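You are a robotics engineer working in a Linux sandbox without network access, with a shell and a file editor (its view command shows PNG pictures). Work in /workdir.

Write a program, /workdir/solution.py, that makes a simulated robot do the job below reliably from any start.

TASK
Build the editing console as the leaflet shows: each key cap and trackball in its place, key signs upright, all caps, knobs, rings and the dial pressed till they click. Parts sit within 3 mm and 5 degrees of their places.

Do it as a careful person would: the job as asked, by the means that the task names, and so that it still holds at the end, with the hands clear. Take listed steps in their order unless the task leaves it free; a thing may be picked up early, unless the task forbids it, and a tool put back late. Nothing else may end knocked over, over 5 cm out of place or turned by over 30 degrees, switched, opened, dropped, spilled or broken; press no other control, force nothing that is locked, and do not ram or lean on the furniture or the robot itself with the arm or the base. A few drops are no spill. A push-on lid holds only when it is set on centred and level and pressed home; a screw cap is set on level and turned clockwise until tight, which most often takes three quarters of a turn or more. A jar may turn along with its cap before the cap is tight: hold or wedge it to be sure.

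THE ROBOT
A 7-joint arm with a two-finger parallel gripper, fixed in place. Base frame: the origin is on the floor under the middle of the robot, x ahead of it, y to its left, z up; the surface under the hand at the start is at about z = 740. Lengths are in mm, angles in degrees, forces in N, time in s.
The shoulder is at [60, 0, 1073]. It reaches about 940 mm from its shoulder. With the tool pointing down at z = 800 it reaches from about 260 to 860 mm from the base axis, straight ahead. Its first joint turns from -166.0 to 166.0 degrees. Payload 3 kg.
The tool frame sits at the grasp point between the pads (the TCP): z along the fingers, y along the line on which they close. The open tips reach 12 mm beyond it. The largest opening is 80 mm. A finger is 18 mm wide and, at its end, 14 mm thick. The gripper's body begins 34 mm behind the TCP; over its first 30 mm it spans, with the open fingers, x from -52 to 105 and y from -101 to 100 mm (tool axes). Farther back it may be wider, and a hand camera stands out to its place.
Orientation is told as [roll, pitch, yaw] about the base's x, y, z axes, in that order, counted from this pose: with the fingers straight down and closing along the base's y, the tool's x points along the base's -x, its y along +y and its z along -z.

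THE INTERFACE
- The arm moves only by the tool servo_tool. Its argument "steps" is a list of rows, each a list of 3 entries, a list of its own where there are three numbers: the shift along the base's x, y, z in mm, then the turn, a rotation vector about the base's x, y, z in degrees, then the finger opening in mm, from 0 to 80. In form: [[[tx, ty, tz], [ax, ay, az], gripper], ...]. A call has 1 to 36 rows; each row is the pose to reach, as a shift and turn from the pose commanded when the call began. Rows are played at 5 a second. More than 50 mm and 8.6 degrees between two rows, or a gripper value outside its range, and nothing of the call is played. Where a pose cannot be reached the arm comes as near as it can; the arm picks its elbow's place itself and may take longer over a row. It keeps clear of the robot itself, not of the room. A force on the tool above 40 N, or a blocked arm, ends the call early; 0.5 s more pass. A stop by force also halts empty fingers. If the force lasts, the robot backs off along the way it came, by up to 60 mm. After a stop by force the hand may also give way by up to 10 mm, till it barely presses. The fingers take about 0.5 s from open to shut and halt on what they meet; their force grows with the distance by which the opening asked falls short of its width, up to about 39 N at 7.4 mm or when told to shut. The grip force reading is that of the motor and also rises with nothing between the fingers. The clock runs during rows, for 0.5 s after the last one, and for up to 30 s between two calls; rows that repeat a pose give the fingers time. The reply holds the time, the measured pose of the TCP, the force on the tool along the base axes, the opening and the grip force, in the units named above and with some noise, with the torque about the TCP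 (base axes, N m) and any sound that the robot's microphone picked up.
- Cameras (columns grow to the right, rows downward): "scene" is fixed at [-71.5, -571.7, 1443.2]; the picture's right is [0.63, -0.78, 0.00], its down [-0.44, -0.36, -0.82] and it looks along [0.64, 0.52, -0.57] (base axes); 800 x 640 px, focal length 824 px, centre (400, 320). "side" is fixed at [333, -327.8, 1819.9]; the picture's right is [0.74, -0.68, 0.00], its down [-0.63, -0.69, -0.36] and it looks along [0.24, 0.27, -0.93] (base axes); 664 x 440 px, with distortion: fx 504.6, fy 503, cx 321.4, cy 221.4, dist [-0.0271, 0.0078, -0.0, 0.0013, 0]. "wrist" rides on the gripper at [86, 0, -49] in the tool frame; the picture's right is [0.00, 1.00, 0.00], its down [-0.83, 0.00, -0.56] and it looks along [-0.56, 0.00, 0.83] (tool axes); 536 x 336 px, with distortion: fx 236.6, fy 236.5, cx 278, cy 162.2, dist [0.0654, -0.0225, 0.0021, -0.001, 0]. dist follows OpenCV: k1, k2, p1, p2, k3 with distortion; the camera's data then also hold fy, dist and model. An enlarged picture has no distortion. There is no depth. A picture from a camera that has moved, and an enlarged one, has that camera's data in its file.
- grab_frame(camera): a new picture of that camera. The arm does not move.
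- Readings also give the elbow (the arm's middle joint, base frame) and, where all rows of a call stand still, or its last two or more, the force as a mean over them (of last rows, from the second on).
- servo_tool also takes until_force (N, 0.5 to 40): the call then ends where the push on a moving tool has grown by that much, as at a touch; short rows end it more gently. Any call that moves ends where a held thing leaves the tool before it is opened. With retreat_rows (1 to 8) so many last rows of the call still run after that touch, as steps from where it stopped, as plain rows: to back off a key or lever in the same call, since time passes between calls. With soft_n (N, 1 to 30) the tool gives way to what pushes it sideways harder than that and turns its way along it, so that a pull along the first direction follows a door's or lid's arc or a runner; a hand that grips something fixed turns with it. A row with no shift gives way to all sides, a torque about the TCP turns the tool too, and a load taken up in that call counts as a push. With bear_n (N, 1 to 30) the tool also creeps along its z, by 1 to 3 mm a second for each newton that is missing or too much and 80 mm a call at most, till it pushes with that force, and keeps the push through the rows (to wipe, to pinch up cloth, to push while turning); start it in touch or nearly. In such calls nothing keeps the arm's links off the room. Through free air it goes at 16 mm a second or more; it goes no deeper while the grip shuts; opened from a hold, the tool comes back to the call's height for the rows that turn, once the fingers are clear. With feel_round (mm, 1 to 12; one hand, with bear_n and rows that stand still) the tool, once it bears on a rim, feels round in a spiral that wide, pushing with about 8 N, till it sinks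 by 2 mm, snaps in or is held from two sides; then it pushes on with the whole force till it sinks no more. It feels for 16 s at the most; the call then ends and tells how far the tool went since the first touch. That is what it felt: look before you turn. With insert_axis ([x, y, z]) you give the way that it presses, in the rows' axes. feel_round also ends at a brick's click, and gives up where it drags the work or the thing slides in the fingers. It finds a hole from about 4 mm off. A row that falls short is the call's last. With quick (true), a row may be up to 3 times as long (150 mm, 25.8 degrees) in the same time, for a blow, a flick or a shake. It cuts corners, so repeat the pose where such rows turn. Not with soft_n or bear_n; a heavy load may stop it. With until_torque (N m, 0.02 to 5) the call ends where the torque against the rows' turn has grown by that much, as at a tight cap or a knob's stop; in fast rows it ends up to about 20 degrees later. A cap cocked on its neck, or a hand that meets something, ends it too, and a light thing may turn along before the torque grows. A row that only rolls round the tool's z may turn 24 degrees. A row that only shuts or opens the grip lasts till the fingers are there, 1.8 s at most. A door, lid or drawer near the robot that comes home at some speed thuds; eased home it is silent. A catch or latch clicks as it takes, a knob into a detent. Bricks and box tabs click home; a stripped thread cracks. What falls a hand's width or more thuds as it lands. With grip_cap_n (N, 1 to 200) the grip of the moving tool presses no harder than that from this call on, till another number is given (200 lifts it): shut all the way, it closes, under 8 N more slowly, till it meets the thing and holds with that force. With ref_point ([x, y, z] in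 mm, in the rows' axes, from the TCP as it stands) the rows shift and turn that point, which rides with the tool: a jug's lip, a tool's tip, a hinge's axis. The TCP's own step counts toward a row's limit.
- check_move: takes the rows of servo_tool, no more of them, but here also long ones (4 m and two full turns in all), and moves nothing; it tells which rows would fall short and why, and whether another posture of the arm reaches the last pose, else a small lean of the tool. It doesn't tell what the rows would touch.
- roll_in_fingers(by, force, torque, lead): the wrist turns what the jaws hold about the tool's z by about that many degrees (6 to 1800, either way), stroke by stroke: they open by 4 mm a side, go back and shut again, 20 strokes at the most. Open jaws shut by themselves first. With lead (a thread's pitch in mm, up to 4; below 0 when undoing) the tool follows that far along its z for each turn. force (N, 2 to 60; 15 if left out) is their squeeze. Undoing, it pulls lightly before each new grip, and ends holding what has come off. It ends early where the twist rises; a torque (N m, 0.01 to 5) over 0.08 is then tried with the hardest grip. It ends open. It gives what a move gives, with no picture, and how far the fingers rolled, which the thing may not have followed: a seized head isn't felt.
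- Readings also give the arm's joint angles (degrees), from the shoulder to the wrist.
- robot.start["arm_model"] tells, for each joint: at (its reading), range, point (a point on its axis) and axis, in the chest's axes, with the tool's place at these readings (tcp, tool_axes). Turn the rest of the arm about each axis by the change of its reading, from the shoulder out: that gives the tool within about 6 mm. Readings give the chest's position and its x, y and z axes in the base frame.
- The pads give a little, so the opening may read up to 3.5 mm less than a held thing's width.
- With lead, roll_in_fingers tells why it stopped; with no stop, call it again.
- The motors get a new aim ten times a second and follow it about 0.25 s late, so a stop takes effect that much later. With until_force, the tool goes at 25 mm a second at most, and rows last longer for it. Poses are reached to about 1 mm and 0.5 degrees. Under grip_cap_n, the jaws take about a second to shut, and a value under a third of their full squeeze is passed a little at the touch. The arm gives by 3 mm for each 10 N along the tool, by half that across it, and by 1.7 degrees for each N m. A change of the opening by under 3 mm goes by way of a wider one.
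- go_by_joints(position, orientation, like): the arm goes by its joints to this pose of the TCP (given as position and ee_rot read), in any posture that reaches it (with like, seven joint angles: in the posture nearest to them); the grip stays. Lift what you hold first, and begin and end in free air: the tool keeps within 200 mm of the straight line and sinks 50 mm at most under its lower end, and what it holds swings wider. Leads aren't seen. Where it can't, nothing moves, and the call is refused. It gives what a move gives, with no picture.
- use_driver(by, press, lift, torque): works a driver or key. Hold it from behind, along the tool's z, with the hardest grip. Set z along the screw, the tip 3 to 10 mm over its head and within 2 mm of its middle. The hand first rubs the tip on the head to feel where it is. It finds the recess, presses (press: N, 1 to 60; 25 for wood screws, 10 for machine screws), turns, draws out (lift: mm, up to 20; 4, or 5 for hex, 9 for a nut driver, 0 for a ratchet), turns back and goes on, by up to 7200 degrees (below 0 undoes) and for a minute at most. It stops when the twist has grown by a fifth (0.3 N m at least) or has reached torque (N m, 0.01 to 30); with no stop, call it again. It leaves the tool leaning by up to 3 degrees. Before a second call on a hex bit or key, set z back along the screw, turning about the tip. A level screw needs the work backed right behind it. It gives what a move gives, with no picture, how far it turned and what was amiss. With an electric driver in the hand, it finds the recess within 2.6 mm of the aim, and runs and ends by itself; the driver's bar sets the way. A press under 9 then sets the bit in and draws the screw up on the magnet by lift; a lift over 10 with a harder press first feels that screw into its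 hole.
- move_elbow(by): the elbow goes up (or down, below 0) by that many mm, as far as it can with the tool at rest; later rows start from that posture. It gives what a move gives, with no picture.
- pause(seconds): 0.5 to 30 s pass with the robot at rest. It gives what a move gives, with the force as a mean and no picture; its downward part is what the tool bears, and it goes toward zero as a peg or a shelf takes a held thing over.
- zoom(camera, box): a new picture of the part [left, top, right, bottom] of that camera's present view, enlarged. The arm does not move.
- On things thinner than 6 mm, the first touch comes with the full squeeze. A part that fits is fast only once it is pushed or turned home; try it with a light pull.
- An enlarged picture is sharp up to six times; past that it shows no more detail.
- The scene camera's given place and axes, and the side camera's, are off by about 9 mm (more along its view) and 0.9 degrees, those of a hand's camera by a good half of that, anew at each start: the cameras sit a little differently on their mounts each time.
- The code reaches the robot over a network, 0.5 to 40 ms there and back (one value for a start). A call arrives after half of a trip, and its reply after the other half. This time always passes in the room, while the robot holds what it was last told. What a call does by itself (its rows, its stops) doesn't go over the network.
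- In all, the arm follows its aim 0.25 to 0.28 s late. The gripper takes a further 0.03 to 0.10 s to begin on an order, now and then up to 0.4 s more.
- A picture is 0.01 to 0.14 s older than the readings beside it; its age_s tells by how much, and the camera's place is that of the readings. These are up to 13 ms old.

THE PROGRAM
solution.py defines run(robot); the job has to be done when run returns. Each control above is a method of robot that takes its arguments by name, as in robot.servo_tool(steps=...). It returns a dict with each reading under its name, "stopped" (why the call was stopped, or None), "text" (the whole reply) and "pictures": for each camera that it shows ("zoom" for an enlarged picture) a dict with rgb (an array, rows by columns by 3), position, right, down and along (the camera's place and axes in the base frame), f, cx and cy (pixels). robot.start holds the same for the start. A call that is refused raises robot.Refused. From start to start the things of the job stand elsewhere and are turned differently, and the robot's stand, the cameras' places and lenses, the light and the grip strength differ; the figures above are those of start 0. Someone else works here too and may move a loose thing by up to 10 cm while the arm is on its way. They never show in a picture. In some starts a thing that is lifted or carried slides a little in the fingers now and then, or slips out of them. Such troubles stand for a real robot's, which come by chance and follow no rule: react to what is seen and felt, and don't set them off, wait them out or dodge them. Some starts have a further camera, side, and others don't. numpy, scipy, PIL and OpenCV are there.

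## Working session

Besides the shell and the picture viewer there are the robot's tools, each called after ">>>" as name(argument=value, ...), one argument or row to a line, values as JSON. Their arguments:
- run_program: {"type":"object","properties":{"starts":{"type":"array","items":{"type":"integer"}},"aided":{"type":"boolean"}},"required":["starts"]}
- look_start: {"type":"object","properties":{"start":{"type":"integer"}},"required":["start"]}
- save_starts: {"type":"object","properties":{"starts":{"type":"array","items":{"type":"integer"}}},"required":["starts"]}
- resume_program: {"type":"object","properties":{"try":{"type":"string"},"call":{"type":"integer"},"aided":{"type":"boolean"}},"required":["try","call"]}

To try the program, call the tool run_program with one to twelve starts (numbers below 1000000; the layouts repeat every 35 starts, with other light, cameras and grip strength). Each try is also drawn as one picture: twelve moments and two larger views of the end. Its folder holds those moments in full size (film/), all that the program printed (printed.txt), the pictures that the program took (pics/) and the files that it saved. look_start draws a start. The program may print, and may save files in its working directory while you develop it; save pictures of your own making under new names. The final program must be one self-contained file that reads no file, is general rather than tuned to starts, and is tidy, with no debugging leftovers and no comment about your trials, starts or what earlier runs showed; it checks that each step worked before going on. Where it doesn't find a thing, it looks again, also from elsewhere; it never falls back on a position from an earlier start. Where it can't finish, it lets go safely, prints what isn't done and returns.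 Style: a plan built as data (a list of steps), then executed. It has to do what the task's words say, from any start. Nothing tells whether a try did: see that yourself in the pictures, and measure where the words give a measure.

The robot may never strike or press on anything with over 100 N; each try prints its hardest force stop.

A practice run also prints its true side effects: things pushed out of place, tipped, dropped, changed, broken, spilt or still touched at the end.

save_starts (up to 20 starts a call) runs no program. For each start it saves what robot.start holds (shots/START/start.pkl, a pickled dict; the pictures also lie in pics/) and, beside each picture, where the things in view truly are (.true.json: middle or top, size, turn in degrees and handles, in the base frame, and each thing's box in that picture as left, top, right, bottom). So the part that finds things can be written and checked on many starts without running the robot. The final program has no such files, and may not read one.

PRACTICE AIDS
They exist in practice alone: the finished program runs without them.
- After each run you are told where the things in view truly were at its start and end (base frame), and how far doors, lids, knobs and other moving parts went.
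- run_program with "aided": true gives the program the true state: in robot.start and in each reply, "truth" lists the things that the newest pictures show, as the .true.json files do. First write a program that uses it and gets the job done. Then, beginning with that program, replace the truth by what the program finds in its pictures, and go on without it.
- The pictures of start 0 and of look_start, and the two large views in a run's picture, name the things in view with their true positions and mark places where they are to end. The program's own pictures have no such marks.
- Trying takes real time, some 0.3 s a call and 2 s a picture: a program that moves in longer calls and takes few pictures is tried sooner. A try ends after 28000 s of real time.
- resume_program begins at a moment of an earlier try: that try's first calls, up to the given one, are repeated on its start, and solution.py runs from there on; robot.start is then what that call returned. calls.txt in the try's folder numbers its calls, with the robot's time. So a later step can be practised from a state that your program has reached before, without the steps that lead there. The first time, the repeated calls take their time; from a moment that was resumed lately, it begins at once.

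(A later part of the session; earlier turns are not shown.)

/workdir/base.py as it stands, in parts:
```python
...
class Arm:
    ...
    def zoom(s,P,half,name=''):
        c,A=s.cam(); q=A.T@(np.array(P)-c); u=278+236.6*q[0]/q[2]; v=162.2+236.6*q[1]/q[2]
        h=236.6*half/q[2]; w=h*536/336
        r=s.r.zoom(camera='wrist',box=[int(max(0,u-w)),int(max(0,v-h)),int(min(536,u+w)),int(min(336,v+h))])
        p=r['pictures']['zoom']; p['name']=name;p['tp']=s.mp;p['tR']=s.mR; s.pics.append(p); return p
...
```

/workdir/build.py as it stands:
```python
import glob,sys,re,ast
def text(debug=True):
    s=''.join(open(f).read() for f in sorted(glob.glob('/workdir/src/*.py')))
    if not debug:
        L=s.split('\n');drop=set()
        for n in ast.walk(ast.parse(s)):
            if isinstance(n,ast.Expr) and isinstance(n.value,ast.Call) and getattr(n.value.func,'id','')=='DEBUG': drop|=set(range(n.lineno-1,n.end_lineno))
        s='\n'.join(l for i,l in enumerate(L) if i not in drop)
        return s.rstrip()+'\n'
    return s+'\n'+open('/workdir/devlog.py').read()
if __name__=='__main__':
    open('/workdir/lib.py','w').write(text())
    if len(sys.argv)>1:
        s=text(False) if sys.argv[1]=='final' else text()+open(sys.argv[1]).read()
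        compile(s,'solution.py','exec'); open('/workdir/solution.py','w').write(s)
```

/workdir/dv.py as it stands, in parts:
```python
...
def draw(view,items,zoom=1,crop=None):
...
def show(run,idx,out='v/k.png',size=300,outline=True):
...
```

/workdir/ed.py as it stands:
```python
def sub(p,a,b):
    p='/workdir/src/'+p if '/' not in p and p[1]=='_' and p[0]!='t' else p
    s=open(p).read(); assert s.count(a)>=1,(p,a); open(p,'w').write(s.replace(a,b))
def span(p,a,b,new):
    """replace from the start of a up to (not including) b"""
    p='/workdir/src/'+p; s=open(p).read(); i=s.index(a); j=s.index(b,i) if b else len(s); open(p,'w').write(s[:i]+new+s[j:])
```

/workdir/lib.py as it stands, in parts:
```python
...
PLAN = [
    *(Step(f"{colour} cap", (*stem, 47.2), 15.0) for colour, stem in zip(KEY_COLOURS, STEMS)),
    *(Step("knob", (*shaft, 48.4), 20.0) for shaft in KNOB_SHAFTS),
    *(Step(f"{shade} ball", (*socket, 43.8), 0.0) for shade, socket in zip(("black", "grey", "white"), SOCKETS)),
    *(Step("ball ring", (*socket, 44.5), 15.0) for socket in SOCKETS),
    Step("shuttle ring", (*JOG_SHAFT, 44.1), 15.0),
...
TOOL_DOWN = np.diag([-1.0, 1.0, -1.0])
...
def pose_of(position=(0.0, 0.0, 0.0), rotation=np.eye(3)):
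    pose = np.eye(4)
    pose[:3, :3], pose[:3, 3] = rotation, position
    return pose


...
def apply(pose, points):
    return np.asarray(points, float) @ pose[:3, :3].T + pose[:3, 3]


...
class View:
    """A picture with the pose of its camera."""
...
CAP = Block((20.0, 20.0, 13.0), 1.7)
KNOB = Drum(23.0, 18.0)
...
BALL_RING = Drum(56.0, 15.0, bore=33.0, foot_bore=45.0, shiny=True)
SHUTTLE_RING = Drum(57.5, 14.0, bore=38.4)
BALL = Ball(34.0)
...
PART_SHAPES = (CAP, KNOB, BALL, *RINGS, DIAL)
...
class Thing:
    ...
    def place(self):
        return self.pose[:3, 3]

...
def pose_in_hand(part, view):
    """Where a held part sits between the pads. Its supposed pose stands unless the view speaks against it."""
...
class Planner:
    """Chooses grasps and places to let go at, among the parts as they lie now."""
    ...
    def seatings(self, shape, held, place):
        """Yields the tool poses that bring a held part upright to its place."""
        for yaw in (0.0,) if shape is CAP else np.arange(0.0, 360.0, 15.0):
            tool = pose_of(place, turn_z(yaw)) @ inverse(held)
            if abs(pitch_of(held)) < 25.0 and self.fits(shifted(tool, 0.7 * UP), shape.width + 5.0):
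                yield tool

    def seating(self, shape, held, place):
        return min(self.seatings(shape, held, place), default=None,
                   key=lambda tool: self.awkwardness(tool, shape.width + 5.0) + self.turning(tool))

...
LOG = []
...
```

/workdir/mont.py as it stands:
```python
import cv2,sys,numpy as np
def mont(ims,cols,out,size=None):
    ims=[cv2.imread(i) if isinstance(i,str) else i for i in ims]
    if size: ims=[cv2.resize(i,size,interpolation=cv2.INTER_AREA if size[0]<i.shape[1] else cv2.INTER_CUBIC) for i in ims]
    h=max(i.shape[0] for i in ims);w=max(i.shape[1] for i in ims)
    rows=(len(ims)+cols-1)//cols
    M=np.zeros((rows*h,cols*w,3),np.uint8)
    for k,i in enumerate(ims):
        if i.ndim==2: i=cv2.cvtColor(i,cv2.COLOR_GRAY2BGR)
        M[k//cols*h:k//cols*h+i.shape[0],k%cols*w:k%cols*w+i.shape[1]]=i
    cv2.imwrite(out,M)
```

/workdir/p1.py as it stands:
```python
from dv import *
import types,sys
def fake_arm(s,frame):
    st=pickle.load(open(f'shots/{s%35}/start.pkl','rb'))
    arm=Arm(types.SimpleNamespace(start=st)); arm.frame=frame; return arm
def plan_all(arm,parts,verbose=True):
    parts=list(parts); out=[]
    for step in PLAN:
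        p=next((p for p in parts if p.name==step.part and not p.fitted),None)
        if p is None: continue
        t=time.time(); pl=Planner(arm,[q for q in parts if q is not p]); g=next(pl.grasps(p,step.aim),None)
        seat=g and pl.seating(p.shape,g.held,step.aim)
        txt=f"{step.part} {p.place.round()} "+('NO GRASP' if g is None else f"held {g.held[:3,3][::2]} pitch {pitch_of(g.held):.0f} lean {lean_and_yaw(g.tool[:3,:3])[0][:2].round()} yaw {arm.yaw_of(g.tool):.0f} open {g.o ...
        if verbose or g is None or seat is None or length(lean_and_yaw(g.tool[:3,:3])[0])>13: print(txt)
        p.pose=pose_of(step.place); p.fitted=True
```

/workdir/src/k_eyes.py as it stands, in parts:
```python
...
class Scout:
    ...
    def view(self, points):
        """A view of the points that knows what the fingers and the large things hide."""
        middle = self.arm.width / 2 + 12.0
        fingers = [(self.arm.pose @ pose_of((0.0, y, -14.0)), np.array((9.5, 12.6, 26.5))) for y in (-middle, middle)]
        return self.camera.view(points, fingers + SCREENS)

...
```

View /workdir/runs/017_start0/film.png

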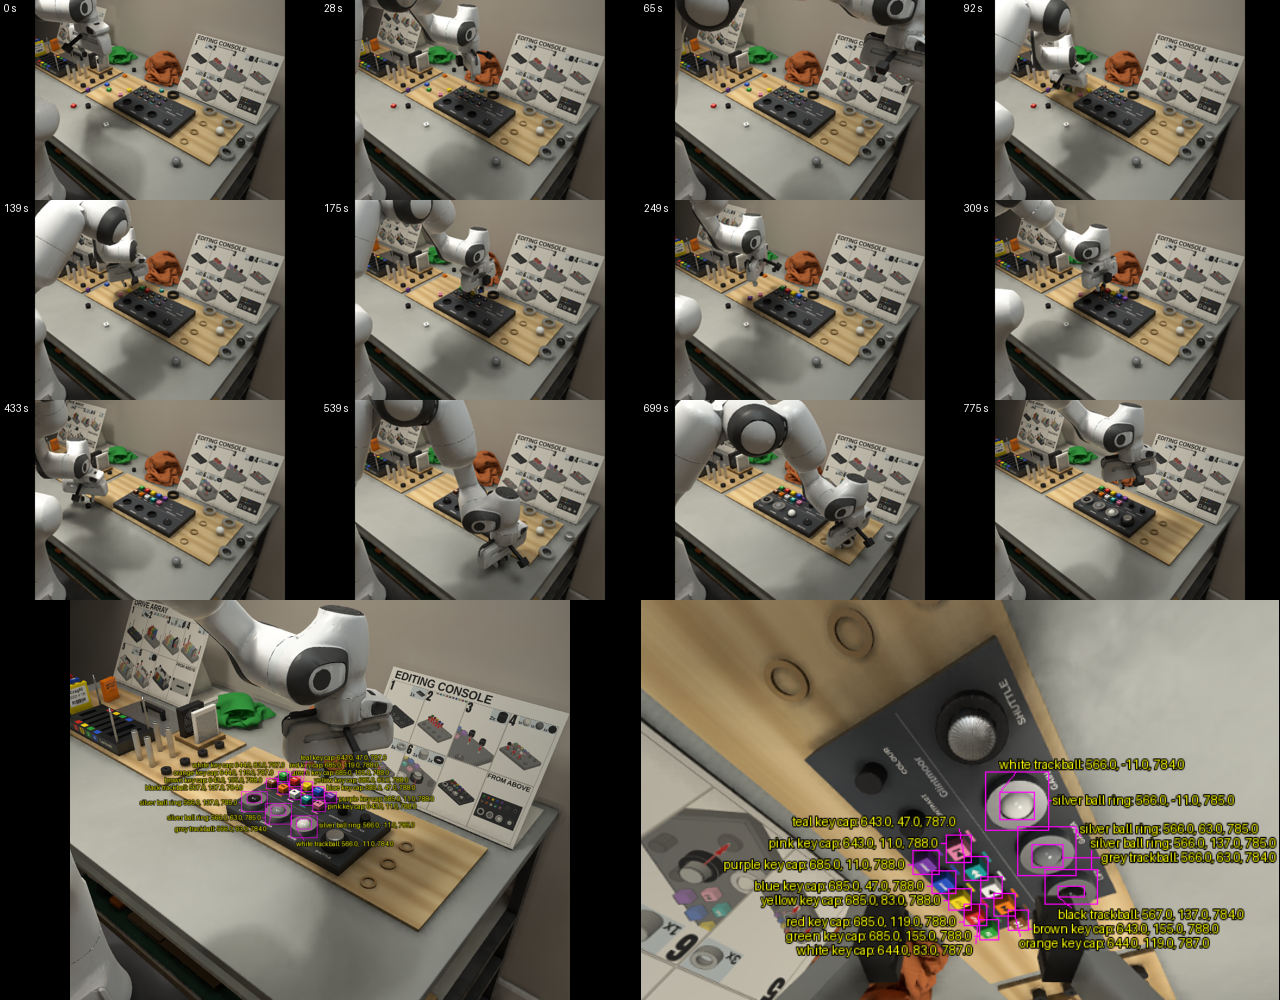

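```bash
cd /workdir && cat > lg.sh <<'E'
#!/bin/bash
# lg.sh run from to : raw log lines of these calls
awk -v a=$2 -v b=$3 '{n=substr($1,2)+0; if(n>=a&&n<=b)print}' runs/$1/log.txt | sed -e 's/np.float64//g; s/array//g; s/   > servo_tool/>/; s/the force on the tool changed by as much as was asked; the commanded pose now lies on the measured one/FORCE/' | cut -c1-${4:-230}
E
chmod +x lg.sh; ./lg.sh 017_start0 237 243;  ./lg.sh 017_start0 257 258; ./lg.sh 017_start0 361 363 400; grep -c snap runs/017_start0/log.txt; grep heard runs/017_start0/log.txt | grep -o "^\[[0-9]*\]\|{'heard.*" | paste - - | tr '\n' ' '; python3 - <<'E'
from dv import *
show('017_start0',[31,34,37],size=215)
E
```

```text
[237] > 2 [ 1.4 -0.6 -6.7]  t 342.00 [644.7, 119.2, 820.2] [0.0, -1.8, 90.1] F [0.0, 0.3, 0.6] w 19.60 39.30  
[238] > 14 [ -0.5   1.3 -26.2] {'until_force': 15.0} t 344.80 [644.4, 119.0, 795.1] [0.3, -2.2, 90.1] F [-1.3, 0.1, 1.0] w 19.60 39.30 stopped in row 11: the force on the tool changed by as much as was asked; the commanded pose no
[239] in hand [-1.03  0.51] 2.0 s=0.01; [-0.61  0.22] 1.1 s=0.94; 0.89 False #59
[239] pressed False [ 0.2  -1.47  1.11]
[240] > 1 [0. 0. 0.]  t 346.10 [644.4, 118.9, 795.1] [0.3, -2.2, 90.1] F [0.6, -0.3, -0.1] w 25.70 0.10  {'mean force': [0.12, -0.14, 0.18], 'heard': 'snap'}
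[241] > 3 [ 0.3  0.  48.2]  t 347.20 [645.7, 118.6, 842.1] [0.3, -2.2, 90.1] F [0.3, 1.0, -0.1] w 25.70 0.10  
[242] > 3 [ -1.5   0.5 -12.1]  t 348.40 [643.4, 119.0, 831.8] [0.0, 0.2, 90.0] F [0.8, 0.9, -0.9] w 0.00 26.30  
[243] > 15 [  0.8   0.1 -25.8] {'until_force': 25.0} t 351.50 [644.3, 119.6, 806.2] [0.1, 0.2, 90.0] F [-3.9, -1.4, 6.5] w 0.00 26.40 stopped in row 13: the force on the tool changed by as much as was asked; the commanded pose now
[243] pressed home   [0.13 0.54 0.16]
[257] > 14 [  0.    0.2 -25.9] {'until_force': 15.0} t 370.60 [644.3, 81.3, 795.9] [-0.2, -0.1, -90.1] F [-0.3, 0.0, 1.1] w 19.50 39.00 stopped in row 11: the force on the tool changed by as much as was asked; the commanded pose n
[258] in hand [-0.17 -0.27] 1.6 s=0.94; [-0.2  -0.24] 1.7 s=0.94; 0.82 False #65
[258] pressed False [ 0.13 -0.08  0.13]
[361] > 11 [ -0.3  -2.2 -35.2] {'until_force': 7.0} t 498.80 [673.6, -368.2, 763.8] [0.2, 0.0, 119.8] F [-0.5, -0.3, -0.2] w 42.40 0.00  
[362] > 1 [0. 0. 0.]  t 499.80 [673.6, -368.1, 763.7] [0.2, 0.0, 119.8] F [0.9, 0.7, 0.4] w 32.40 38.40  {'mean force': [-0.05, -0.17, 0.07]}
[363] > 9 [-118.7  103.2   29.1]  t 502.10 [554.8, -266.1, 793.2] [0.0, 0.2, 120.3] F [0.5, 0.3, -0.7] w 32.40 39.40  
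[363] aside [ -60. -285.    9.] True ((0.0), 0.0, (0.0)) (([0., 0., 0.]), (119.99999999999999))
20
[70]	{'heard': 'snap'} [86]	{'heard': 'snap'} [101]	{'heard': 'snap', 'stopped in row 11': "the force on the tool changed by as much as was asked; the commanded pose now lies on the row's line, as far along as the tool got"} [117]	{'heard': 'snap'} [180]	{'heard': 'snap', 'stopped in row 12': "the force on the tool changed by as much as was asked; the commanded pose now lies on the row's line, as far along as the tool got"} [197]	{'heard': 'snap', 'stopped in row 12': "the force on the tool changed by as much as was asked; the commanded pose now lies on the row's line, as far along as the tool got"} [240]	[259] [278]	[300] {'heard': 'snap'}	[319] {'heard': 'snap', 'stopped in row 12': "the force on the tool changed by as much as was asked; the commanded pose now lies on the row's line, as far along as the tool got"}	[351] {'heard': 'snap'}	[483] {'heard': 'snap', 'stopped in row 11': "the force on the tool changed by as much as was asked; the commanded pose now lies on the row's line, as far along as the tool got"}	[503] {'heard': 'snap'}	[541] {'heard': 'snap', 'stopped in row 12': "the force on the tool changed by as much as was asked; the commanded pose now lies on the row's line, as far along as the tool got"}	[555] {'heard': 'snap', 'stopped in row 10': "the force on the tool changed by as much as was asked; the commanded pose now lies on the row's line, as far along as the tool got"}	[570] {'heard': 'snap', 'stopped in row 12': "the force on the tool changed by as much as was asked; the commanded pose now lies on the row's line, as far along as the tool got"}	 
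```

View /workdir/v/k.png

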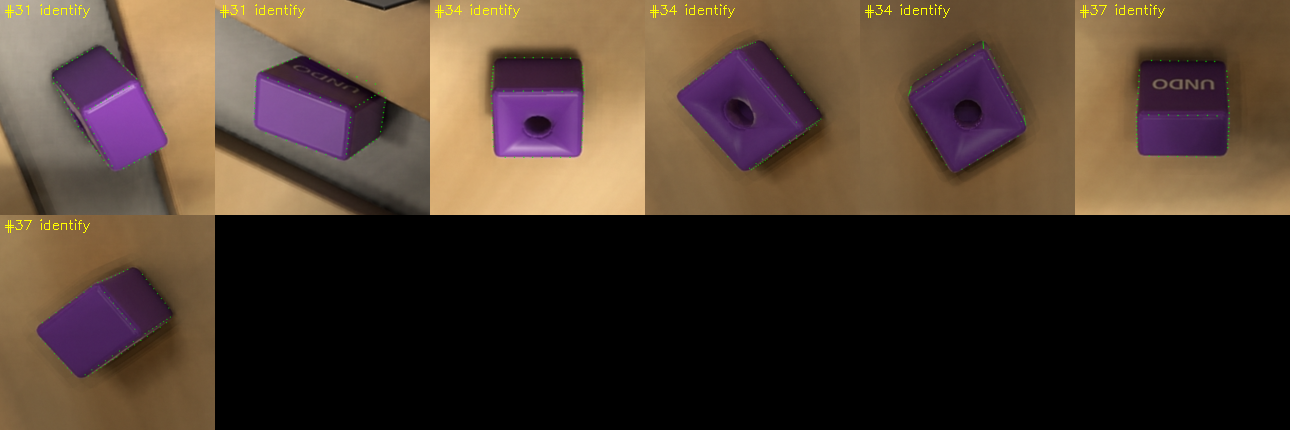

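```bash
cd /workdir && sed -i 's/the commanded pose now lies on the measured one/the commanded pose now lies on the row.s line, as far along as the tool got/; s/FORCE\/. | cut/FORCE\/g'"'"' | cut/' lg.sh && ./lg.sh 017_start0 124 124 | grep sign | tail -1; ./lg.sh 017_start0 141 141 | grep sign | tail -1; ./lg.sh 017_start0 311 319 170 | grep '>'; ./lg.sh 017_start0 480 483 170| grep '>'; ./lg.sh 017_start0 495 498 170| grep '>'; ./lg.sh 017_start0 526 529 170| grep '>';  ./lg.sh 017_start0 539 574 150| grep -v -E '>|votes'; python3 - <<'E'
from dv import *
K=pickle.load(open('runs/017_start0/kept.pkl','rb')); F=K[0][2][0]; print(F)
for st in PLAN[10:]: print(st.part,apply(F,st.place))
show('017_start0',[13,18,23,47,52,76,82,84,100,116,130,135],size=250)
E
```

```text
[124] sign ('purple cap', 'purple cap') [0.  0.1] [0.   0.17]
[141] sign ('white cap', 'purple cap') [0.77 0.  ] [0.82 0.  ]
[311] > 13 [ 210.4 -322.9   71.4]  t 439.90 [663.8, -37.4, 827.0] [-0.1, 0.2, 30.0] F [-0.6, 1.3, 0.2] w 22.30 39.00  
[313] > 2 [ 2.2 -2.  -6.4]  t 441.00 [665.9, -40.2, 820.1] [0.0, -0.3, 30.0] F [0.9, 0.7, -0.8] w 22.30 39.00  
[314] > 15 [  0.1   0.8 -25.5] {'until_force': 20.0} t 443.60 [668.7, -40.5, 803.9] [0.0, 0.3, 30.0] F [-2.1, 0.2, 4.5] w 22.30 39.00 stopped in row 10: FORCE {'stopped i
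[316] > 2 [-2.7  1.1 22.7]  t 444.60 [664.5, -39.1, 826.0] [0.1, -0.2, 30.0] F [0.3, -0.2, -0.4] w 22.30 38.90  
[318] > 2 [ 1.  -0.6 -7.3]  t 445.60 [666.6, -39.5, 819.1] [0.1, -4.9, 29.7] F [-0.9, 0.4, -0.4] w 22.30 39.50  
[319] > 15 [ -1.1  -0.2 -26.4] {'until_force': 20.0} t 448.60 [665.0, -39.7, 793.1] [-0.4, -5.5, 30.2] F [-0.6, 0.7, 2.5] w 22.30 38.80 stopped in row 12: FORCE {'heard':
[480] > 13 [-75.  401.4  60. ]  t 650.50 [568.4, 137.9, 823.2] [0.2, 0.2, -29.9] F [0.3, -0.2, -0.8] w 55.30 38.70  
[482] > 2 [-0.7 -1.1 -6.6]  t 651.60 [567.4, 137.2, 817.1] [0.0, -0.3, -30.4] F [0.3, 0.8, -0.5] w 55.30 38.90  
[483] > 14 [  0.3  -0.4 -26.5] {'until_force': 15.0} t 654.30 [566.9, 136.3, 790.4] [0.2, 0.1, -29.8] F [0.5, 0.3, 0.2] w 55.30 38.70 stopped in row 11: FORCE {'heard': '
[495] > 11 [-202.8  235.7   59.7]  t 670.50 [565.7, 60.4, 823.2] [0.2, -0.1, 29.7] F [1.9, 0.0, -0.5] w 55.00 38.60  
[497] > 2 [-0.4  1.6 -5.6]  t 671.60 [565.1, 62.6, 818.0] [-0.4, 0.2, 30.2] F [-0.2, 0.9, -1.0] w 55.00 38.30  
[498] > 14 [  0.2  -0.6 -26.4] {'until_force': 15.0} t 674.20 [566.1, 62.5, 794.6] [0.0, -0.3, 29.7] F [-1.3, -1.4, 1.7] w 55.00 38.80 stopped in row 10: FORCE {'stopped 
[526] > 10 [-18.2 257.5  60. ]  t 713.40 [568.1, -11.0, 820.0] [0.0, 0.1, 45.0] F [-0.4, -0.1, -0.5] w 54.90 38.60  
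[528] > 2 [-0.9  0.2 -4.2]  t 714.50 [566.9, -11.8, 816.0] [0.0, 0.1, 45.0] F [-0.5, -0.1, -1.0] w 54.90 39.40  
[529] > 14 [  0.3   1.  -26.2] {'until_force': 15.0} t 717.20 [568.5, -9.2, 792.4] [-0.2, 0.0, 45.1] F [-2.3, -0.4, 2.7] w 54.90 38.90 stopped in row 11: FORCE {'stopped 
[541] pressed home  snap [ 0.52  0.09 -0.04]
[543] sees ball ring [-0.36 -0.36  0.  ] 0.00 0.89 #148
[543] DONE ball ring
[548] grasp [0. 0. 7.] pitch 0.00 (([-0.,  0.,  0.]), (-0.01940716931241582)) 67.00
[549] sees shuttle ring [ 0.03 -0.1   0.  ] 0.00 0.80 #151
[553] in hand [ 0.35 -0.22] 0.0 s=0.74; [ 0.46 -0.27] 0.0 s=0.75; 0.74 False #152
[555] pressed True [-0.26 -0.4  -0.4 ]
[558] sees shuttle ring [-0.18 -0.3   0.  ] 0.00 0.73 #153
[558] DONE shuttle ring
[563] grasp [ 0.  0. 10.] pitch -0.00 (([-0.,  0.,  0.]), (58.87756779535482)) 45.00
[564] sees dial [ 0.03 -0.3   0.  ] 0.35 0.53 #156
[568] in hand [-1.09  0.87] 0.4 s=0.37; [-7.86 -8.8 ] -37.6 s=0.26; 0.31 True #157
[570] pressed True [ 0.12  0.17 -0.8 ]
[573] sees dial [-0.67 -0.8   0.  ] 0.04 0.55 #158
[573] DONE dial
[[  1.     0.     0.   615.1 ]
 [ -0.     1.     0.    20.08]
 [  0.     0.     1.   740.34]
 [  0.     0.     0.     1.  ]]
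knob [665.06 -39.96 788.74]
knob [665.03 -99.96 788.74]
black ball [567.18 137.11 784.14]
grey ball [567.13  63.11 784.14]
white ball [567.08 -10.89 784.14]
ball ring [567.18 137.11 784.84]
ball ring [567.13  63.11 784.84]
ball ring [567.08 -10.89 784.84]
shuttle ring [567.03 -93.89 784.44]
dial [567.03 -93.89 794.14]
```

View /workdir/v/k.png

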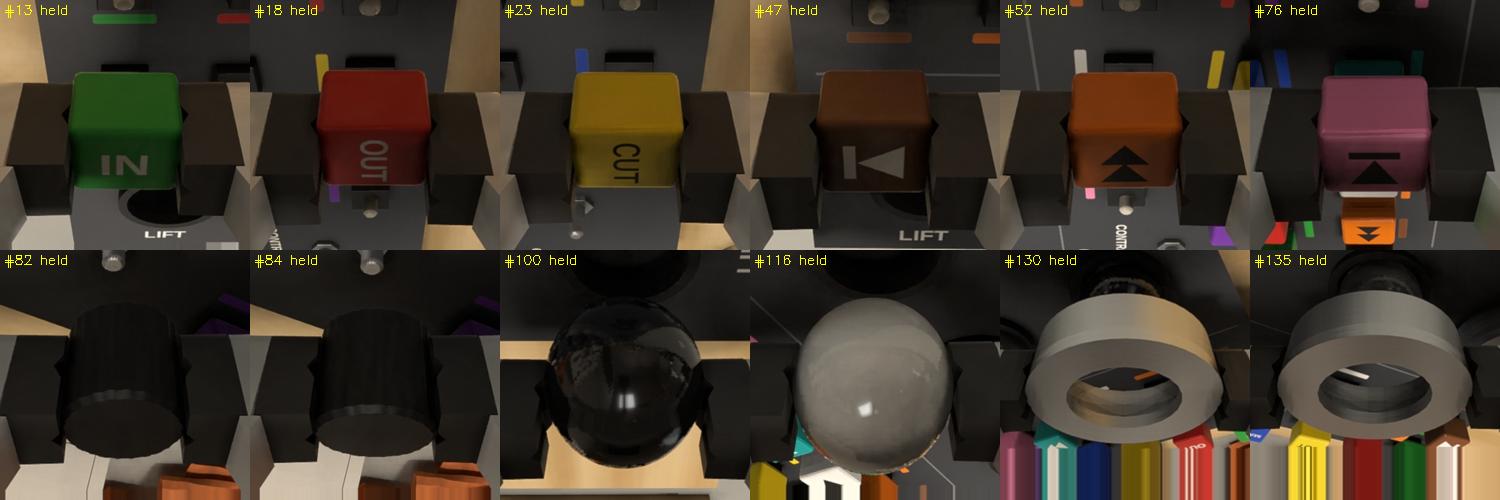

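```bash
cd /workdir && sed -n '312,315p;497,498p' runs/017_start0/calls.txt | cut -c1-150; cat > solution.py <<'E'
import numpy as np
def run(robot):
    def S(rows,**k):
        r=robot.servo_tool(steps=[[list(map(float,x)),[0,0,0],0] for x in rows],**k)
        ex={a:b for a,b in r.items() if a not in ('stopped','text','t','position','ee_rot','wrist_force','ft_torque','grip_width','grasp_force','joint angles','elbow',"joints allow a turn about the tool's z of",'chest position','chest axes','pictures','mean force') and not a.startswith('stopped')}
        print(k,r['t'],r['position'],r['ee_rot'],r['wrist_force'],(r['stopped'] or '')[:130 if 'feel_round' in k else 20],ex); return r
    S([(2,1.2,0)])
    S([(0,0,-z) for z in np.arange(3,27,3)],until_force=5)
    r=S([(0,0,0)]*2,bear_n=10,feel_round=4)
    print(r['text'][:300])
    S([(0,0,-z) for z in (2,4,6,8,10,10,1)],until_force=20)
    S([(0,0,0)])
    robot.zoom(camera='wrist',box=[178,30,378,200])
E
```

```text
312 440.0 s zoom
313 441.0 s servo_tool
314 443.6 s servo_tool
315 443.6 s zoom
497 671.6 s servo_tool
498 674.2 s servo_tool
```

>>> resume_program(
  try="017_start0",
  call=313,
)

```text
start 0: the program ran to its end; ended at 451 s after 6 calls; force stops 0; side effects: console knob is still touched; picture: runs/018_start0/film.png
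truly, at the start (base frame, mm): black trackball middle [674.0, -368.0, 757.0], turned 80.0 degrees; grey trackball middle [439.0, -234.0, 757.0], turned 13.0 degrees; white trackball middle [672.0, -279.0, 766.0], turned -29.0 degrees; green key cap middle [605.0, 306.0, 755.0], turned 106.0 degrees; red key cap middle [414.0, 336.0, 746.0], turned 108.0 degrees; yellow key cap middle [667.0, 225.0, 755.0], turned 65.0 degrees; blue key cap middle [632.0, 352.0, 755.0], turned 99.0 degrees; purple key cap middle [540.0, 392.0, 750.0], turned -173.0 degrees; brown key cap middle [738.0, 190.0, 755.0], turned 82.0 degrees; orange key cap middle [758.0, 349.0, 755.0], turned 165.0 degrees; white key cap middle [420.0, 116.0, 746.0], turned 67.0 degrees; teal key cap middle [767.0, 97.0, 755.0], turned 152.0 degrees; pink key cap middle [610.0, 228.0, 755.0], turned -44.0 degrees; silver ball ring middle [591.0, -350.0, 753.0], turned 96.0 degrees; silver ball ring middle [747.0, -281.0, 756.0], turned 139.0 degrees; silver ball ring middle [770.0, -175.0, 756.0], turned -21.0 degrees
truly, at the end (base frame, mm): black trackball middle [674.0, -368.0, 757.0], turned 80.0 degrees; grey trackball middle [439.0, -234.0, 757.0], turned 13.0 degrees; white trackball middle [672.0, -279.0, 766.0], turned -29.0 degrees; green key cap middle [686.0, 155.0, 788.0], turned -91.0 degrees; red key cap middle [686.0, 119.0, 788.0], turned -90.0 degrees; yellow key cap middle [686.0, 83.0, 788.0], turned -91.0 degrees; blue key cap middle [686.0, 47.0, 788.0], turned -90.0 degrees; purple key cap middle [686.0, 11.0, 788.0], turned -90.0 degrees; brown key cap middle [644.0, 155.0, 788.0], turned -90.0 degrees; orange key cap middle [644.0, 119.0, 787.0], turned -90.0 degrees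; white key cap middle [644.0, 83.0, 787.0], turned -90.0 degrees; teal key cap middle [644.0, 47.0, 787.0], turned -90.0 degrees; pink key cap middle [644.0, 11.0, 788.0], turned -91.0 degrees; silver ball ring middle [591.0, -350.0, 753.0], turned 95.0 degrees; silver ball ring middle [747.0, -281.0, 756.0], turned 139.0 degrees; silver ball ring middle [770.0, -175.0, 756.0], turned -21.0 degrees
{} 441.7 [669.2, -38.4, 820.2] [0.0, -0.2, 30.0] [-0.3, 0.8, 0.0]  {}
{'until_force': 5} 443.6 [668.8, -39.4, 804.8] [0.0, -0.3, 30.0] [-0.1, 0.0, 1.0] stopped in row 7: th {}
{'bear_n': 10, 'feel_round': 4} 448.7 [666.0, -39.2, 793.8] [0.0, -0.1, 30.0] [-0.6, -0.2, 0.1] stopped in row 2: it sank and bears again, or is held from two sides; the commanded pose is now the measured one {'the tool went since the first touch': [-3.7, 0.6, -10.8], 'heard': 'snap'}
t: 448.7
position: [666.0, -39.2, 793.8]
ee_rot: [0.0, -0.1, 30.0]
wrist_force: [-0.6, -0.2, 0.1]
mean force: [-0.87, -0.64, 6.67]
ft_torque: [0.02, 0.01, 0.04]
grip_width: 22.1
grasp_force: 39.5
joint angles: [4.1, 35.1, -7.6, 113.7, 8.4, 31.6, -39.4]
elbow: [308.9, 6.0, 1286.6]
joints allow a turn
{'until_force': 20} 450.4 [666.0, -38.9, 793.7] [-0.1, -0.1, 30.0] [-0.2, 0.5, 0.2] stopped in row 6: th {'heard': 'pop'}
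{} 451.2 [666.0, -39.2, 793.7] [-0.1, -0.1, 30.0] [-1.1, -0.1, 0.1]  {}
```

```bash
cd /workdir; ls runs | tail -3; grep -l pop runs/*/log.txt runs/*/printed.txt; grep -h -o "'heard': '[^']*'" runs/*/log.txt | sort | uniq -c; ls runs/018_start0 runs/018_start0/pics | head -20
```

```text
016_start26
017_start0
018_start0
runs/018_start0/printed.txt
     25 'heard': 'snap'
runs/018_start0:
calls.txt
film
film.png
pics
printed.txt
solution.py

runs/018_start0/pics:
360_zoom.json
360_zoom.png
```

```bash
cd /workdir && cat > solution.py <<'E'
import numpy as np
def run(robot):
    def S(tag,rows,g=0,**k):
        r=robot.servo_tool(steps=[[list(map(float,x)),[0,0,0],g] for x in rows],**k)
        print(tag,r['t'],r['position'],r['ee_rot'][:2],r.get('mean force',r['wrist_force']),(r['stopped'] or '')[11:30],r.get('heard','')); return r
    Z=lambda *zs:[(0,0,z) for z in zs]
    S('shift',[(2,1.2,0)])
    S('down',Z(*-np.arange(3,27,3)),until_force=5)
    S('feel',Z(0,0),bear_n=10,feel_round=4)
    S('press',Z(-2,-4,-6,-8,-10,-10,-1),until_force=20)
    S('wait',Z(0,0,0))
    for i in range(4): S('up',Z(1.5,1.5,1.5))
    for i in range(9): S('dn',Z(-1.5,-1.5,-1.5))
    for i in range(14): S('up',Z(1.5,1.5,1.5))
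E
```

```text
(no output)
```

>>> resume_program(
  try="017_start0",
  call=313,
)

```text
start 0: the program ran to its end; ended at 482 s after 32 calls; force stops 0; side effects: console knob is still touched; picture: runs/019_start0/film.png
truly, at the start (base frame, mm): black trackball middle [674.0, -368.0, 757.0], turned 80.0 degrees; grey trackball middle [439.0, -234.0, 757.0], turned 13.0 degrees; white trackball middle [672.0, -279.0, 766.0], turned -29.0 degrees; green key cap middle [605.0, 306.0, 755.0], turned 106.0 degrees; red key cap middle [414.0, 336.0, 746.0], turned 108.0 degrees; yellow key cap middle [667.0, 225.0, 755.0], turned 65.0 degrees; blue key cap middle [632.0, 352.0, 755.0], turned 99.0 degrees; purple key cap middle [540.0, 392.0, 750.0], turned -173.0 degrees; brown key cap middle [738.0, 190.0, 755.0], turned 82.0 degrees; orange key cap middle [758.0, 349.0, 755.0], turned 165.0 degrees; white key cap middle [420.0, 116.0, 746.0], turned 67.0 degrees; teal key cap middle [767.0, 97.0, 755.0], turned 152.0 degrees; pink key cap middle [610.0, 228.0, 755.0], turned -44.0 degrees; silver ball ring middle [591.0, -350.0, 753.0], turned 96.0 degrees; silver ball ring middle [747.0, -281.0, 756.0], turned 139.0 degrees; silver ball ring middle [770.0, -175.0, 756.0], turned -21.0 degrees
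truly, at the end (base frame, mm): black trackball middle [674.0, -368.0, 757.0], turned 80.0 degrees; grey trackball middle [439.0, -234.0, 757.0], turned 13.0 degrees; white trackball middle [672.0, -279.0, 766.0], turned -29.0 degrees; green key cap middle [686.0, 155.0, 788.0], turned -91.0 degrees; red key cap middle [686.0, 119.0, 788.0], turned -90.0 degrees; yellow key cap middle [686.0, 83.0, 788.0], turned -91.0 degrees; blue key cap middle [686.0, 47.0, 788.0], turned -90.0 degrees; purple key cap middle [686.0, 11.0, 788.0], turned -90.0 degrees; brown key cap middle [644.0, 155.0, 788.0], turned -90.0 degrees; orange key cap middle [644.0, 119.0, 787.0], turned -90.0 degrees; white key cap middle [644.0, 83.0, 787.0], turned -90.0 degrees; teal key cap middle [644.0, 47.0, 787.0], turned -90.0 degrees; pink key cap middle [644.0, 11.0, 788.0], turned -91.0 degrees; silver ball ring middle [591.0, -350.0, 753.0], turned 95.0 degrees; silver ball ring middle [747.0, -281.0, 756.0], turned 139.0 degrees; silver ball ring middle [770.0, -175.0, 756.0], turned -21.0 degrees
shift 441.7 [669.2, -38.4, 820.2] [0.0, -0.2] [-0.3, 0.8, 0.0]  
down 443.6 [668.8, -39.4, 804.8] [0.0, -0.3] [-0.1, 0.0, 1.0] row 7: the force on 
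feel 448.7 [666.0, -39.2, 793.8] [0.0, -0.1] [-0.87, -0.64, 6.67] row 2: it sank and  snap
press 450.4 [666.0, -38.9, 793.7] [-0.1, -0.1] [-0.2, 0.5, 0.2] row 6: the force on pop
wait 451.6 [666.0, -39.2, 793.8] [-0.1, -0.1] [0.0, -0.33, 0.08]  
up 452.7 [666.2, -39.2, 795.1] [-0.1, -0.1] [-0.01, -0.5, 0.79]  
up 453.9 [666.1, -39.3, 797.1] [-0.1, -0.1] [-0.24, -0.06, -0.04]  
up 455.0 [666.3, -39.0, 798.1] [-0.1, -0.1] [-0.05, 0.02, -0.08]  
up 456.1 [666.3, -39.2, 799.0] [-0.1, -0.1] [-0.13, -0.04, 0.09]  
dn 457.3 [666.3, -39.4, 798.0] [-0.1, -0.1] [-1.15, 0.64, -0.1]  
dn 458.4 [666.4, -39.3, 796.7] [-0.1, -0.1] [-0.36, 0.08, 0.03]  
dn 459.6 [666.2, -39.4, 795.7] [-0.1, -0.1] [-0.24, -0.03, -0.34]  
dn 460.7 [666.5, -39.4, 794.9] [-0.1, -0.1] [-1.2, -0.15, 2.26]  
dn 461.8 [666.5, -39.4, 794.9] [-0.1, -0.1] [-2.0, 0.17, 4.61]  
dn 463.0 [666.5, -39.6, 794.8] [-0.1, -0.3] [-1.22, 0.87, 7.79]  
dn 464.1 [666.5, -39.6, 794.6] [-0.2, -0.3] [-2.26, 1.59, 9.89]  
dn 465.2 [666.0, -39.2, 793.7] [-0.1, -0.2] [-4.93, 1.8, 13.11]  snap
dn 466.4 [666.1, -39.2, 793.7] [-0.1, -0.2] [-7.38, 0.54, 17.26]  
up 467.5 [666.1, -39.2, 793.7] [-0.1, -0.2] [-5.56, 0.33, 12.98]  
up 468.7 [666.1, -39.2, 793.7] [-0.1, -0.2] [-4.51, 0.28, 11.11]  
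up 469.8 [666.2, -39.2, 793.7] [-0.1, -0.2] [-4.91, -1.32, 7.16]  
up 470.9 [666.2, -39.2, 793.7] [-0.1, -0.2] [-4.22, -1.06, 5.46]  
up 472.1 [666.2, -39.2, 793.7] [0.0, -0.1] [-2.5, -1.14, 0.75]  
up 473.2 [666.2, -39.2, 793.7] [-0.1, -0.2] [0.53, -0.53, -2.6]  
up 474.4 [666.5, -39.2, 797.6] [-0.1, -0.2] [0.67, -0.1, -3.66]  pop
up 475.5 [666.4, -39.2, 798.1] [-0.1, -0.1] [0.35, 0.0, 0.21]  
up 476.6 [666.3, -39.4, 799.2] [-0.1, -0.1] [-0.08, 0.32, -0.22]  
up 477.8 [666.6, -39.7, 801.1] [0.0, -0.1] [-1.34, 0.92, -0.08]  
up 478.9 [666.4, -39.6, 802.2] [-0.1, -0.1] [-0.99, 0.67, -0.16]  
up 480.0 [666.4, -39.6, 803.2] [-0.1, -0.1] [-0.05, 0.34, 0.09]  
up 481.2 [666.4, -39.5, 805.2] [-0.1, -0.1] [-0.01, 0.07, -0.25]  
up 482.3 [666.2, -39.4, 806.2] [-0.1, -0.1] [0.21, 0.19, 0.08]
```

```bash
cd /workdir; cat > solution.py <<'E'
import numpy as np
def run(robot):
    def S(tag,rows,g=0,**k):
        r=robot.servo_tool(steps=[[list(map(float,x)),[0,0,0],g] for x in rows],**k)
        print(tag,r['t'],r['position'],r['ee_rot'][:2],r['wrist_force'],r.get('mean force',''),(r['stopped'] or '')[11:60],r.get('heard','')); return r
    Z=lambda *zs:[(0,0,z) for z in zs]
    S('down',Z(*-np.arange(3,31,3)),until_force=5)
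    S('feel',Z(0,0),bear_n=8,feel_round=4,insert_axis=[0,0,-1])
    for opt,n in (({},4),({},7),({'soft_n':3},6)):
        S(f'bear{opt}{n}',Z(0)*n,bear_n=20,insert_axis=[0,0,-1],**opt)
        S('wait',Z(0,0))
        S('ease',Z(0)*3,bear_n=3,insert_axis=[0,0,-1])
        S('wait',Z(0,0))
        S('up',Z(2,4,6))
        S('down',Z(-3,-6,-8),until_force=5)
    S('both',Z(-3,-6,-8,-8,-4,0,4,6))
    S('both2',Z(-6,-10,-14,-14,-14,-6,0,0,-6,-10,-14,-14))
E
```

```text
(no output)
```

>>> resume_program(
  try="017_start0",
  call=313,
)

```text
start 0: the program ran to its end; ended at 474 s after 22 calls; force stops 0; side effects: console knob is still touched; picture: runs/020_start0/film.png
truly, at the start (base frame, mm): black trackball middle [674.0, -368.0, 757.0], turned 80.0 degrees; grey trackball middle [439.0, -234.0, 757.0], turned 13.0 degrees; white trackball middle [672.0, -279.0, 766.0], turned -29.0 degrees; green key cap middle [605.0, 306.0, 755.0], turned 106.0 degrees; red key cap middle [414.0, 336.0, 746.0], turned 108.0 degrees; yellow key cap middle [667.0, 225.0, 755.0], turned 65.0 degrees; blue key cap middle [632.0, 352.0, 755.0], turned 99.0 degrees; purple key cap middle [540.0, 392.0, 750.0], turned -173.0 degrees; brown key cap middle [738.0, 190.0, 755.0], turned 82.0 degrees; orange key cap middle [758.0, 349.0, 755.0], turned 165.0 degrees; white key cap middle [420.0, 116.0, 746.0], turned 67.0 degrees; teal key cap middle [767.0, 97.0, 755.0], turned 152.0 degrees; pink key cap middle [610.0, 228.0, 755.0], turned -44.0 degrees; silver ball ring middle [591.0, -350.0, 753.0], turned 96.0 degrees; silver ball ring middle [747.0, -281.0, 756.0], turned 139.0 degrees; silver ball ring middle [770.0, -175.0, 756.0], turned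 -21.0 degrees
truly, at the end (base frame, mm): black trackball middle [674.0, -368.0, 757.0], turned 80.0 degrees; grey trackball middle [439.0, -234.0, 757.0], turned 13.0 degrees; white trackball middle [672.0, -279.0, 766.0], turned -29.0 degrees; green key cap middle [686.0, 154.0, 788.0], turned -91.0 degrees; red key cap middle [685.0, 118.0, 788.0], turned -91.0 degrees; yellow key cap middle [685.0, 82.0, 788.0], turned -91.0 degrees; blue key cap middle [685.0, 46.0, 788.0], turned -90.0 degrees; purple key cap middle [684.0, 10.0, 788.0], turned -90.0 degrees; brown key cap middle [644.0, 155.0, 788.0], turned -90.0 degrees; orange key cap middle [643.0, 119.0, 787.0], turned -90.0 degrees; white key cap middle [643.0, 83.0, 787.0], turned -90.0 degrees; teal key cap middle [642.0, 46.0, 787.0], turned -90.0 degrees; pink key cap middle [642.0, 11.0, 788.0], turned -91.0 degrees; silver ball ring middle [591.0, -350.0, 753.0], turned 95.0 degrees; silver ball ring middle [747.0, -281.0, 756.0], turned 139.0 degrees; silver ball ring middle [770.0, -175.0, 756.0], turned -21.0 degrees
down 443.0 [667.5, -40.8, 804.6] [0.0, -0.3] [-0.6, 0.9, 0.9]  row 7: the force on the tool changed by as much a 
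feel 448.3 [665.8, -39.4, 793.9] [-0.2, -0.3] [0.5, -1.9, 1.1] [-0.79, -0.36, 6.48] row 2: it sank and bears again, or is held from t snap
bear{}4 449.6 [665.9, -39.3, 793.8] [-0.2, -0.4] [-8.6, -0.1, 18.8] [-7.45, 0.24, 17.05]  
wait 450.6 [665.9, -39.3, 793.8] [-0.2, -0.4] [-8.2, 0.2, 18.1] [-8.43, 0.03, 19.21]  
ease 451.7 [665.9, -39.3, 793.8] [-0.3, -0.4] [-0.3, 0.1, 1.3] [-2.31, -0.31, 5.62]  
wait 452.6 [665.9, -39.3, 793.8] [-0.3, -0.4] [-0.4, -0.3, 2.6] [-1.25, -0.49, 2.66]  
up 453.8 [665.5, -39.5, 798.4] [-0.1, -0.3] [0.6, -0.2, -0.2]   pop
down 455.0 [665.9, -39.5, 795.0] [-0.1, -0.3] [0.1, -0.8, -0.3]  row 3: the force on the tool changed by as much a 
bear{}7 457.0 [666.0, -39.5, 793.9] [-0.2, -0.4] [-9.3, 0.4, 19.9] [-7.74, 0.42, 17.14]  snap
wait 457.9 [666.0, -39.5, 793.9] [-0.2, -0.4] [-8.1, 0.7, 18.9] [-8.5, 0.83, 19.37]  
ease 459.0 [666.1, -39.4, 793.9] [-0.2, -0.4] [-1.5, -0.5, 2.8] [-2.72, 0.4, 5.9]  
wait 460.0 [666.1, -39.4, 793.9] [-0.2, -0.4] [-0.9, -0.3, 3.1] [-1.33, 0.23, 2.54]  
up 461.1 [665.8, -39.4, 797.5] [-0.1, -0.3] [-0.3, 0.3, 0.0]   pop
down 462.3 [666.4, -39.3, 795.1] [-0.1, -0.3] [0.1, -0.1, 0.1]  row 3: the force on the tool changed by as much a 
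bear{'soft_n': 3}6 464.1 [666.0, -39.2, 793.9] [-0.3, -0.6] [-2.2, 1.3, 20.3] [-4.59, 0.82, 16.26]  snap
wait 465.0 [666.0, -39.2, 793.9] [-0.3, -0.7] [-3.2, 1.2, 19.5] [-3.4, 1.37, 19.49]  
ease 466.1 [666.0, -39.2, 793.9] [-0.3, -0.6] [4.6, 0.8, 2.7] [3.45, 1.02, 5.51]  
wait 467.1 [666.0, -39.2, 793.9] [-0.3, -0.6] [3.9, 1.6, 2.4] [4.41, 1.08, 2.65]  
up 468.2 [664.1, -39.4, 797.9] [-0.1, -0.3] [1.2, -1.6, 0.8]   pop
down 469.4 [664.1, -39.4, 795.0] [-0.1, -0.3] [-0.3, 0.2, 1.2]  row 3: the force on the tool changed by as much a 
both 471.5 [663.4, -40.0, 799.8] [-0.1, -0.3] [1.6, -0.5, -0.8]   
both2 474.4 [663.7, -40.1, 793.7] [-0.3, -0.4] [-4.5, -0.9, 14.5]   snap
```

```bash
cd /workdir; python3 - <<'E'
from ed import *
sub('k_eyes.py','np.array((9.5, 12.6, 26.5))','np.array((9.5, 10.2, 26.5))')
E
python3 build.py; cat >> dv.py <<'E'
def VH(p): return View(p,p['pose'],[(a,np.array((9.5,10.2,26.5))) for a,b in p['screens']])
def held(run):
    K=pickle.load(open(f'runs/{run}/kept.pkl','rb'))
    for i,(n,k,w,vs) in enumerate(K):
        if k=='held': yield i,Thing(PART_SHAPES[w[0]],w[1],name=w[2]),VH(vs[0])
E
python3 - <<'E'
from dv import *
ims=[]
for i,p,v in held('017_start0'):
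    t=time.time(); q=pose_in_hand(p,v); print(i,p.name,p.place[::2],LOG[-1][12:],round(time.time()-t,2))
    if i in (13,52,82,84,92,100,116,130,152,157): ims.append(draw(v,[(p.shape,q)],2,(p.place,p.shape.span+6)))
mont(ims,5,'v/k.png')
E
python3 - <<'E'
from p1 import *
K=pickle.load(open('runs/017_start0/kept.pkl','rb'))
arm=fake_arm(0,K[0][2][0]); arm.reply=dict(position=[673.6, -368.1, 763.7],ee_rot=[0.2, 0.0, 119.8],grip_width=32.4)
pl=Planner(arm,[]); held=pose_of((0,0,6.3),TOOL_DOWN)
t=pl.seating(BALL,held,PLAN[12].aim); print(t is None)
for z in (5.5,6,6.5,7,7.5): print(z,[len(list(pl.seatings(sh,pose_of((0,0,z),TOOL_DOWN),PLAN[k].aim))) for sh,k in ((CAP,0),(KNOB,10),(BALL,12),(BALL_RING,15),(SHUTTLE_RING,18))])
E
```

```text
13 green cap [-0.53  6.86] [-0.45 -0.43] -0.6 s=0.69; [-0.33 -0.83] 2.2 s=0.86; 0.34 False #0 0.07
18 red cap [1.22 7.6 ] [-0.13 -0.39] 1.1 s=0.83; [ 0.77 -1.06] -1.5 s=0.83; 0.70 False #1 0.06
23 yellow cap [1.33 6.86] [-1.45  0.07] 1.2 s=0.77; [-1.02 -0.31] 1.8 s=0.80; 0.30 True #2 0.05
28 blue cap [-0.8   8.26] [ 1.47 -0.34] 0.4 s=0.46; [-1.16 -1.14] 1.6 s=0.80; 0.35 True #3 0.06
42 purple cap [1.84 6.05] [-1.16 -0.19] 0.7 s=0.78; [-0.13 -0.92] -1.7 s=0.79; 0.37 False #4 0.06
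47 brown cap [-1.11  9.59] [-0.41 -0.56] -2.5 s=0.71; [ 0.82 -1.71] -0.8 s=0.78; 0.29 False #5 0.05
52 orange cap [-1.09  8.56] [-0.4  -0.22] -4.7 s=0.78; [-0.66 -0.46] 0.6 s=0.86; 0.51 True #6 0.06
58 orange cap [0.22 7.31] [ 0.23 -0.13] -0.3 s=0.83; [ 0.19 -0.1 ] -0.3 s=0.83; 0.82 False #7 0.05
59 orange cap [1.66 6.39] [-1.3   0.69] 2.3 s=0.90; [-1.35  0.72] 2.4 s=0.90; 0.83 True #8 0.05
64 white cap [1.69 8.22] [-0.1 -0.3] 0.4 s=0.88; [-0.25 -0.23] 1.6 s=0.90; 0.79 False #9 0.05
65 white cap [1.69 8.22] [-0.2  -0.24] 1.6 s=0.93; [-0.2  -0.24] 1.6 s=0.93; 0.82 False #10 0.05
70 teal cap [1.07 8.47] [-0.41  0.03] -3.3 s=0.77; [ 0.83 -0.84] -5.5 s=0.80; 0.67 True #11 0.05
71 teal cap [2.35 7.34] [-0.4   0.01] 0.8 s=0.87; [-0.95  0.41] 2.5 s=0.88; 0.82 False #12 0.05
76 pink cap [-0.36  7.82] [-0.86  0.04] -1.0 s=0.55; [-0.7  -1.75] 6.8 s=0.80; 0.43 True #13 0.05
77 pink cap [-0.36  7.82] [-0.36 -0.08] -1.3 s=0.56; [-1.27 -0.77] 3.2 s=0.84; 0.48 True #14 0.05
82 knob [1.03 5.86] [-0.43 -0.23] -0.7 s=0.45; [ 0.12 -0.94] 1.0 s=0.62; 0.32 False #15 0.06
83 knob [1.03 5.86] [ 0.28 -0.65] 2.2 s=0.52; [-0.72 -0.74] -2.3 s=0.58; 0.29 False #16 0.06
84 knob [2.1  4.77] [ 1.13 -0.98] 1.5 s=0.55; [-1.42 -0.79] -6.3 s=0.61; 0.27 True #17 0.05
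92 knob [-0.23  4.46] [-0.04 -0.47] 0.9 s=0.55; [-1.03  0.25] 4.3 s=0.56; 0.39 False #18 0.05
100 black ball [2.71 9.65] [-0.95  0.41] 0.0 s=0.69; [-1.08  0.48] 0.0 s=0.69; 0.67 False #19 0.04
111 grey ball [0.73 7.46] [-0.05  0.15] 0.0 s=0.68; [-0.37  0.39] 0.0 s=0.68; 0.66 False #20 0.04
116 white ball [0.61 7.25] [-1.63  0.53] 0.0 s=0.77; [-1.83  0.61] 0.0 s=0.76; 0.54 True #21 0.04
130 ball ring [0.55 5.75] [-0.1  -0.48] -0.2 s=0.84; [-0.2  -0.42] -0.2 s=0.84; 0.56 False #22 0.06
135 ball ring [-2.12  6.76] [0.15 0.71] -0.0 s=0.88; [0.14 0.71] -0.0 s=0.88; 0.37 False #23 0.06
136 ball ring [-2.12  6.76] [ 0.35 -0.27] -1.5 s=0.52; [0.38 0.85] -4.8 s=0.87; 0.41 True #24 0.06
144 ball ring [0.15 4.92] [-0.2 -0.1] -0.2 s=0.89; [-0.21 -0.1 ] -0.2 s=0.89; 0.83 False #25 0.06
145 ball ring [0.15 4.92] [ 0.63 -0.16] -1.3 s=0.51; [-0.57 -0.23] -5.8 s=0.77; 0.44 True #26 0.06
152 shuttle ring [0.16 5.65] [ 0.26 -0.16] 0.1 s=0.70; [ 0.45 -0.26] 0.0 s=0.71; 0.70 False #27 0.06
157 dial [-1.97 10.87] [-1.37  1.01] 0.6 s=0.40; [-10.45  -7.08] -38.5 s=0.28; 0.33 True #28 0.06
True
5.5 [1, 20, 0, 21, 20]
6 [1, 20, 0, 21, 20]
6.5 [1, 20, 21, 21, 20]
7 [1, 20, 21, 21, 20]
7.5 [1, 20, 21, 21, 20]
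```

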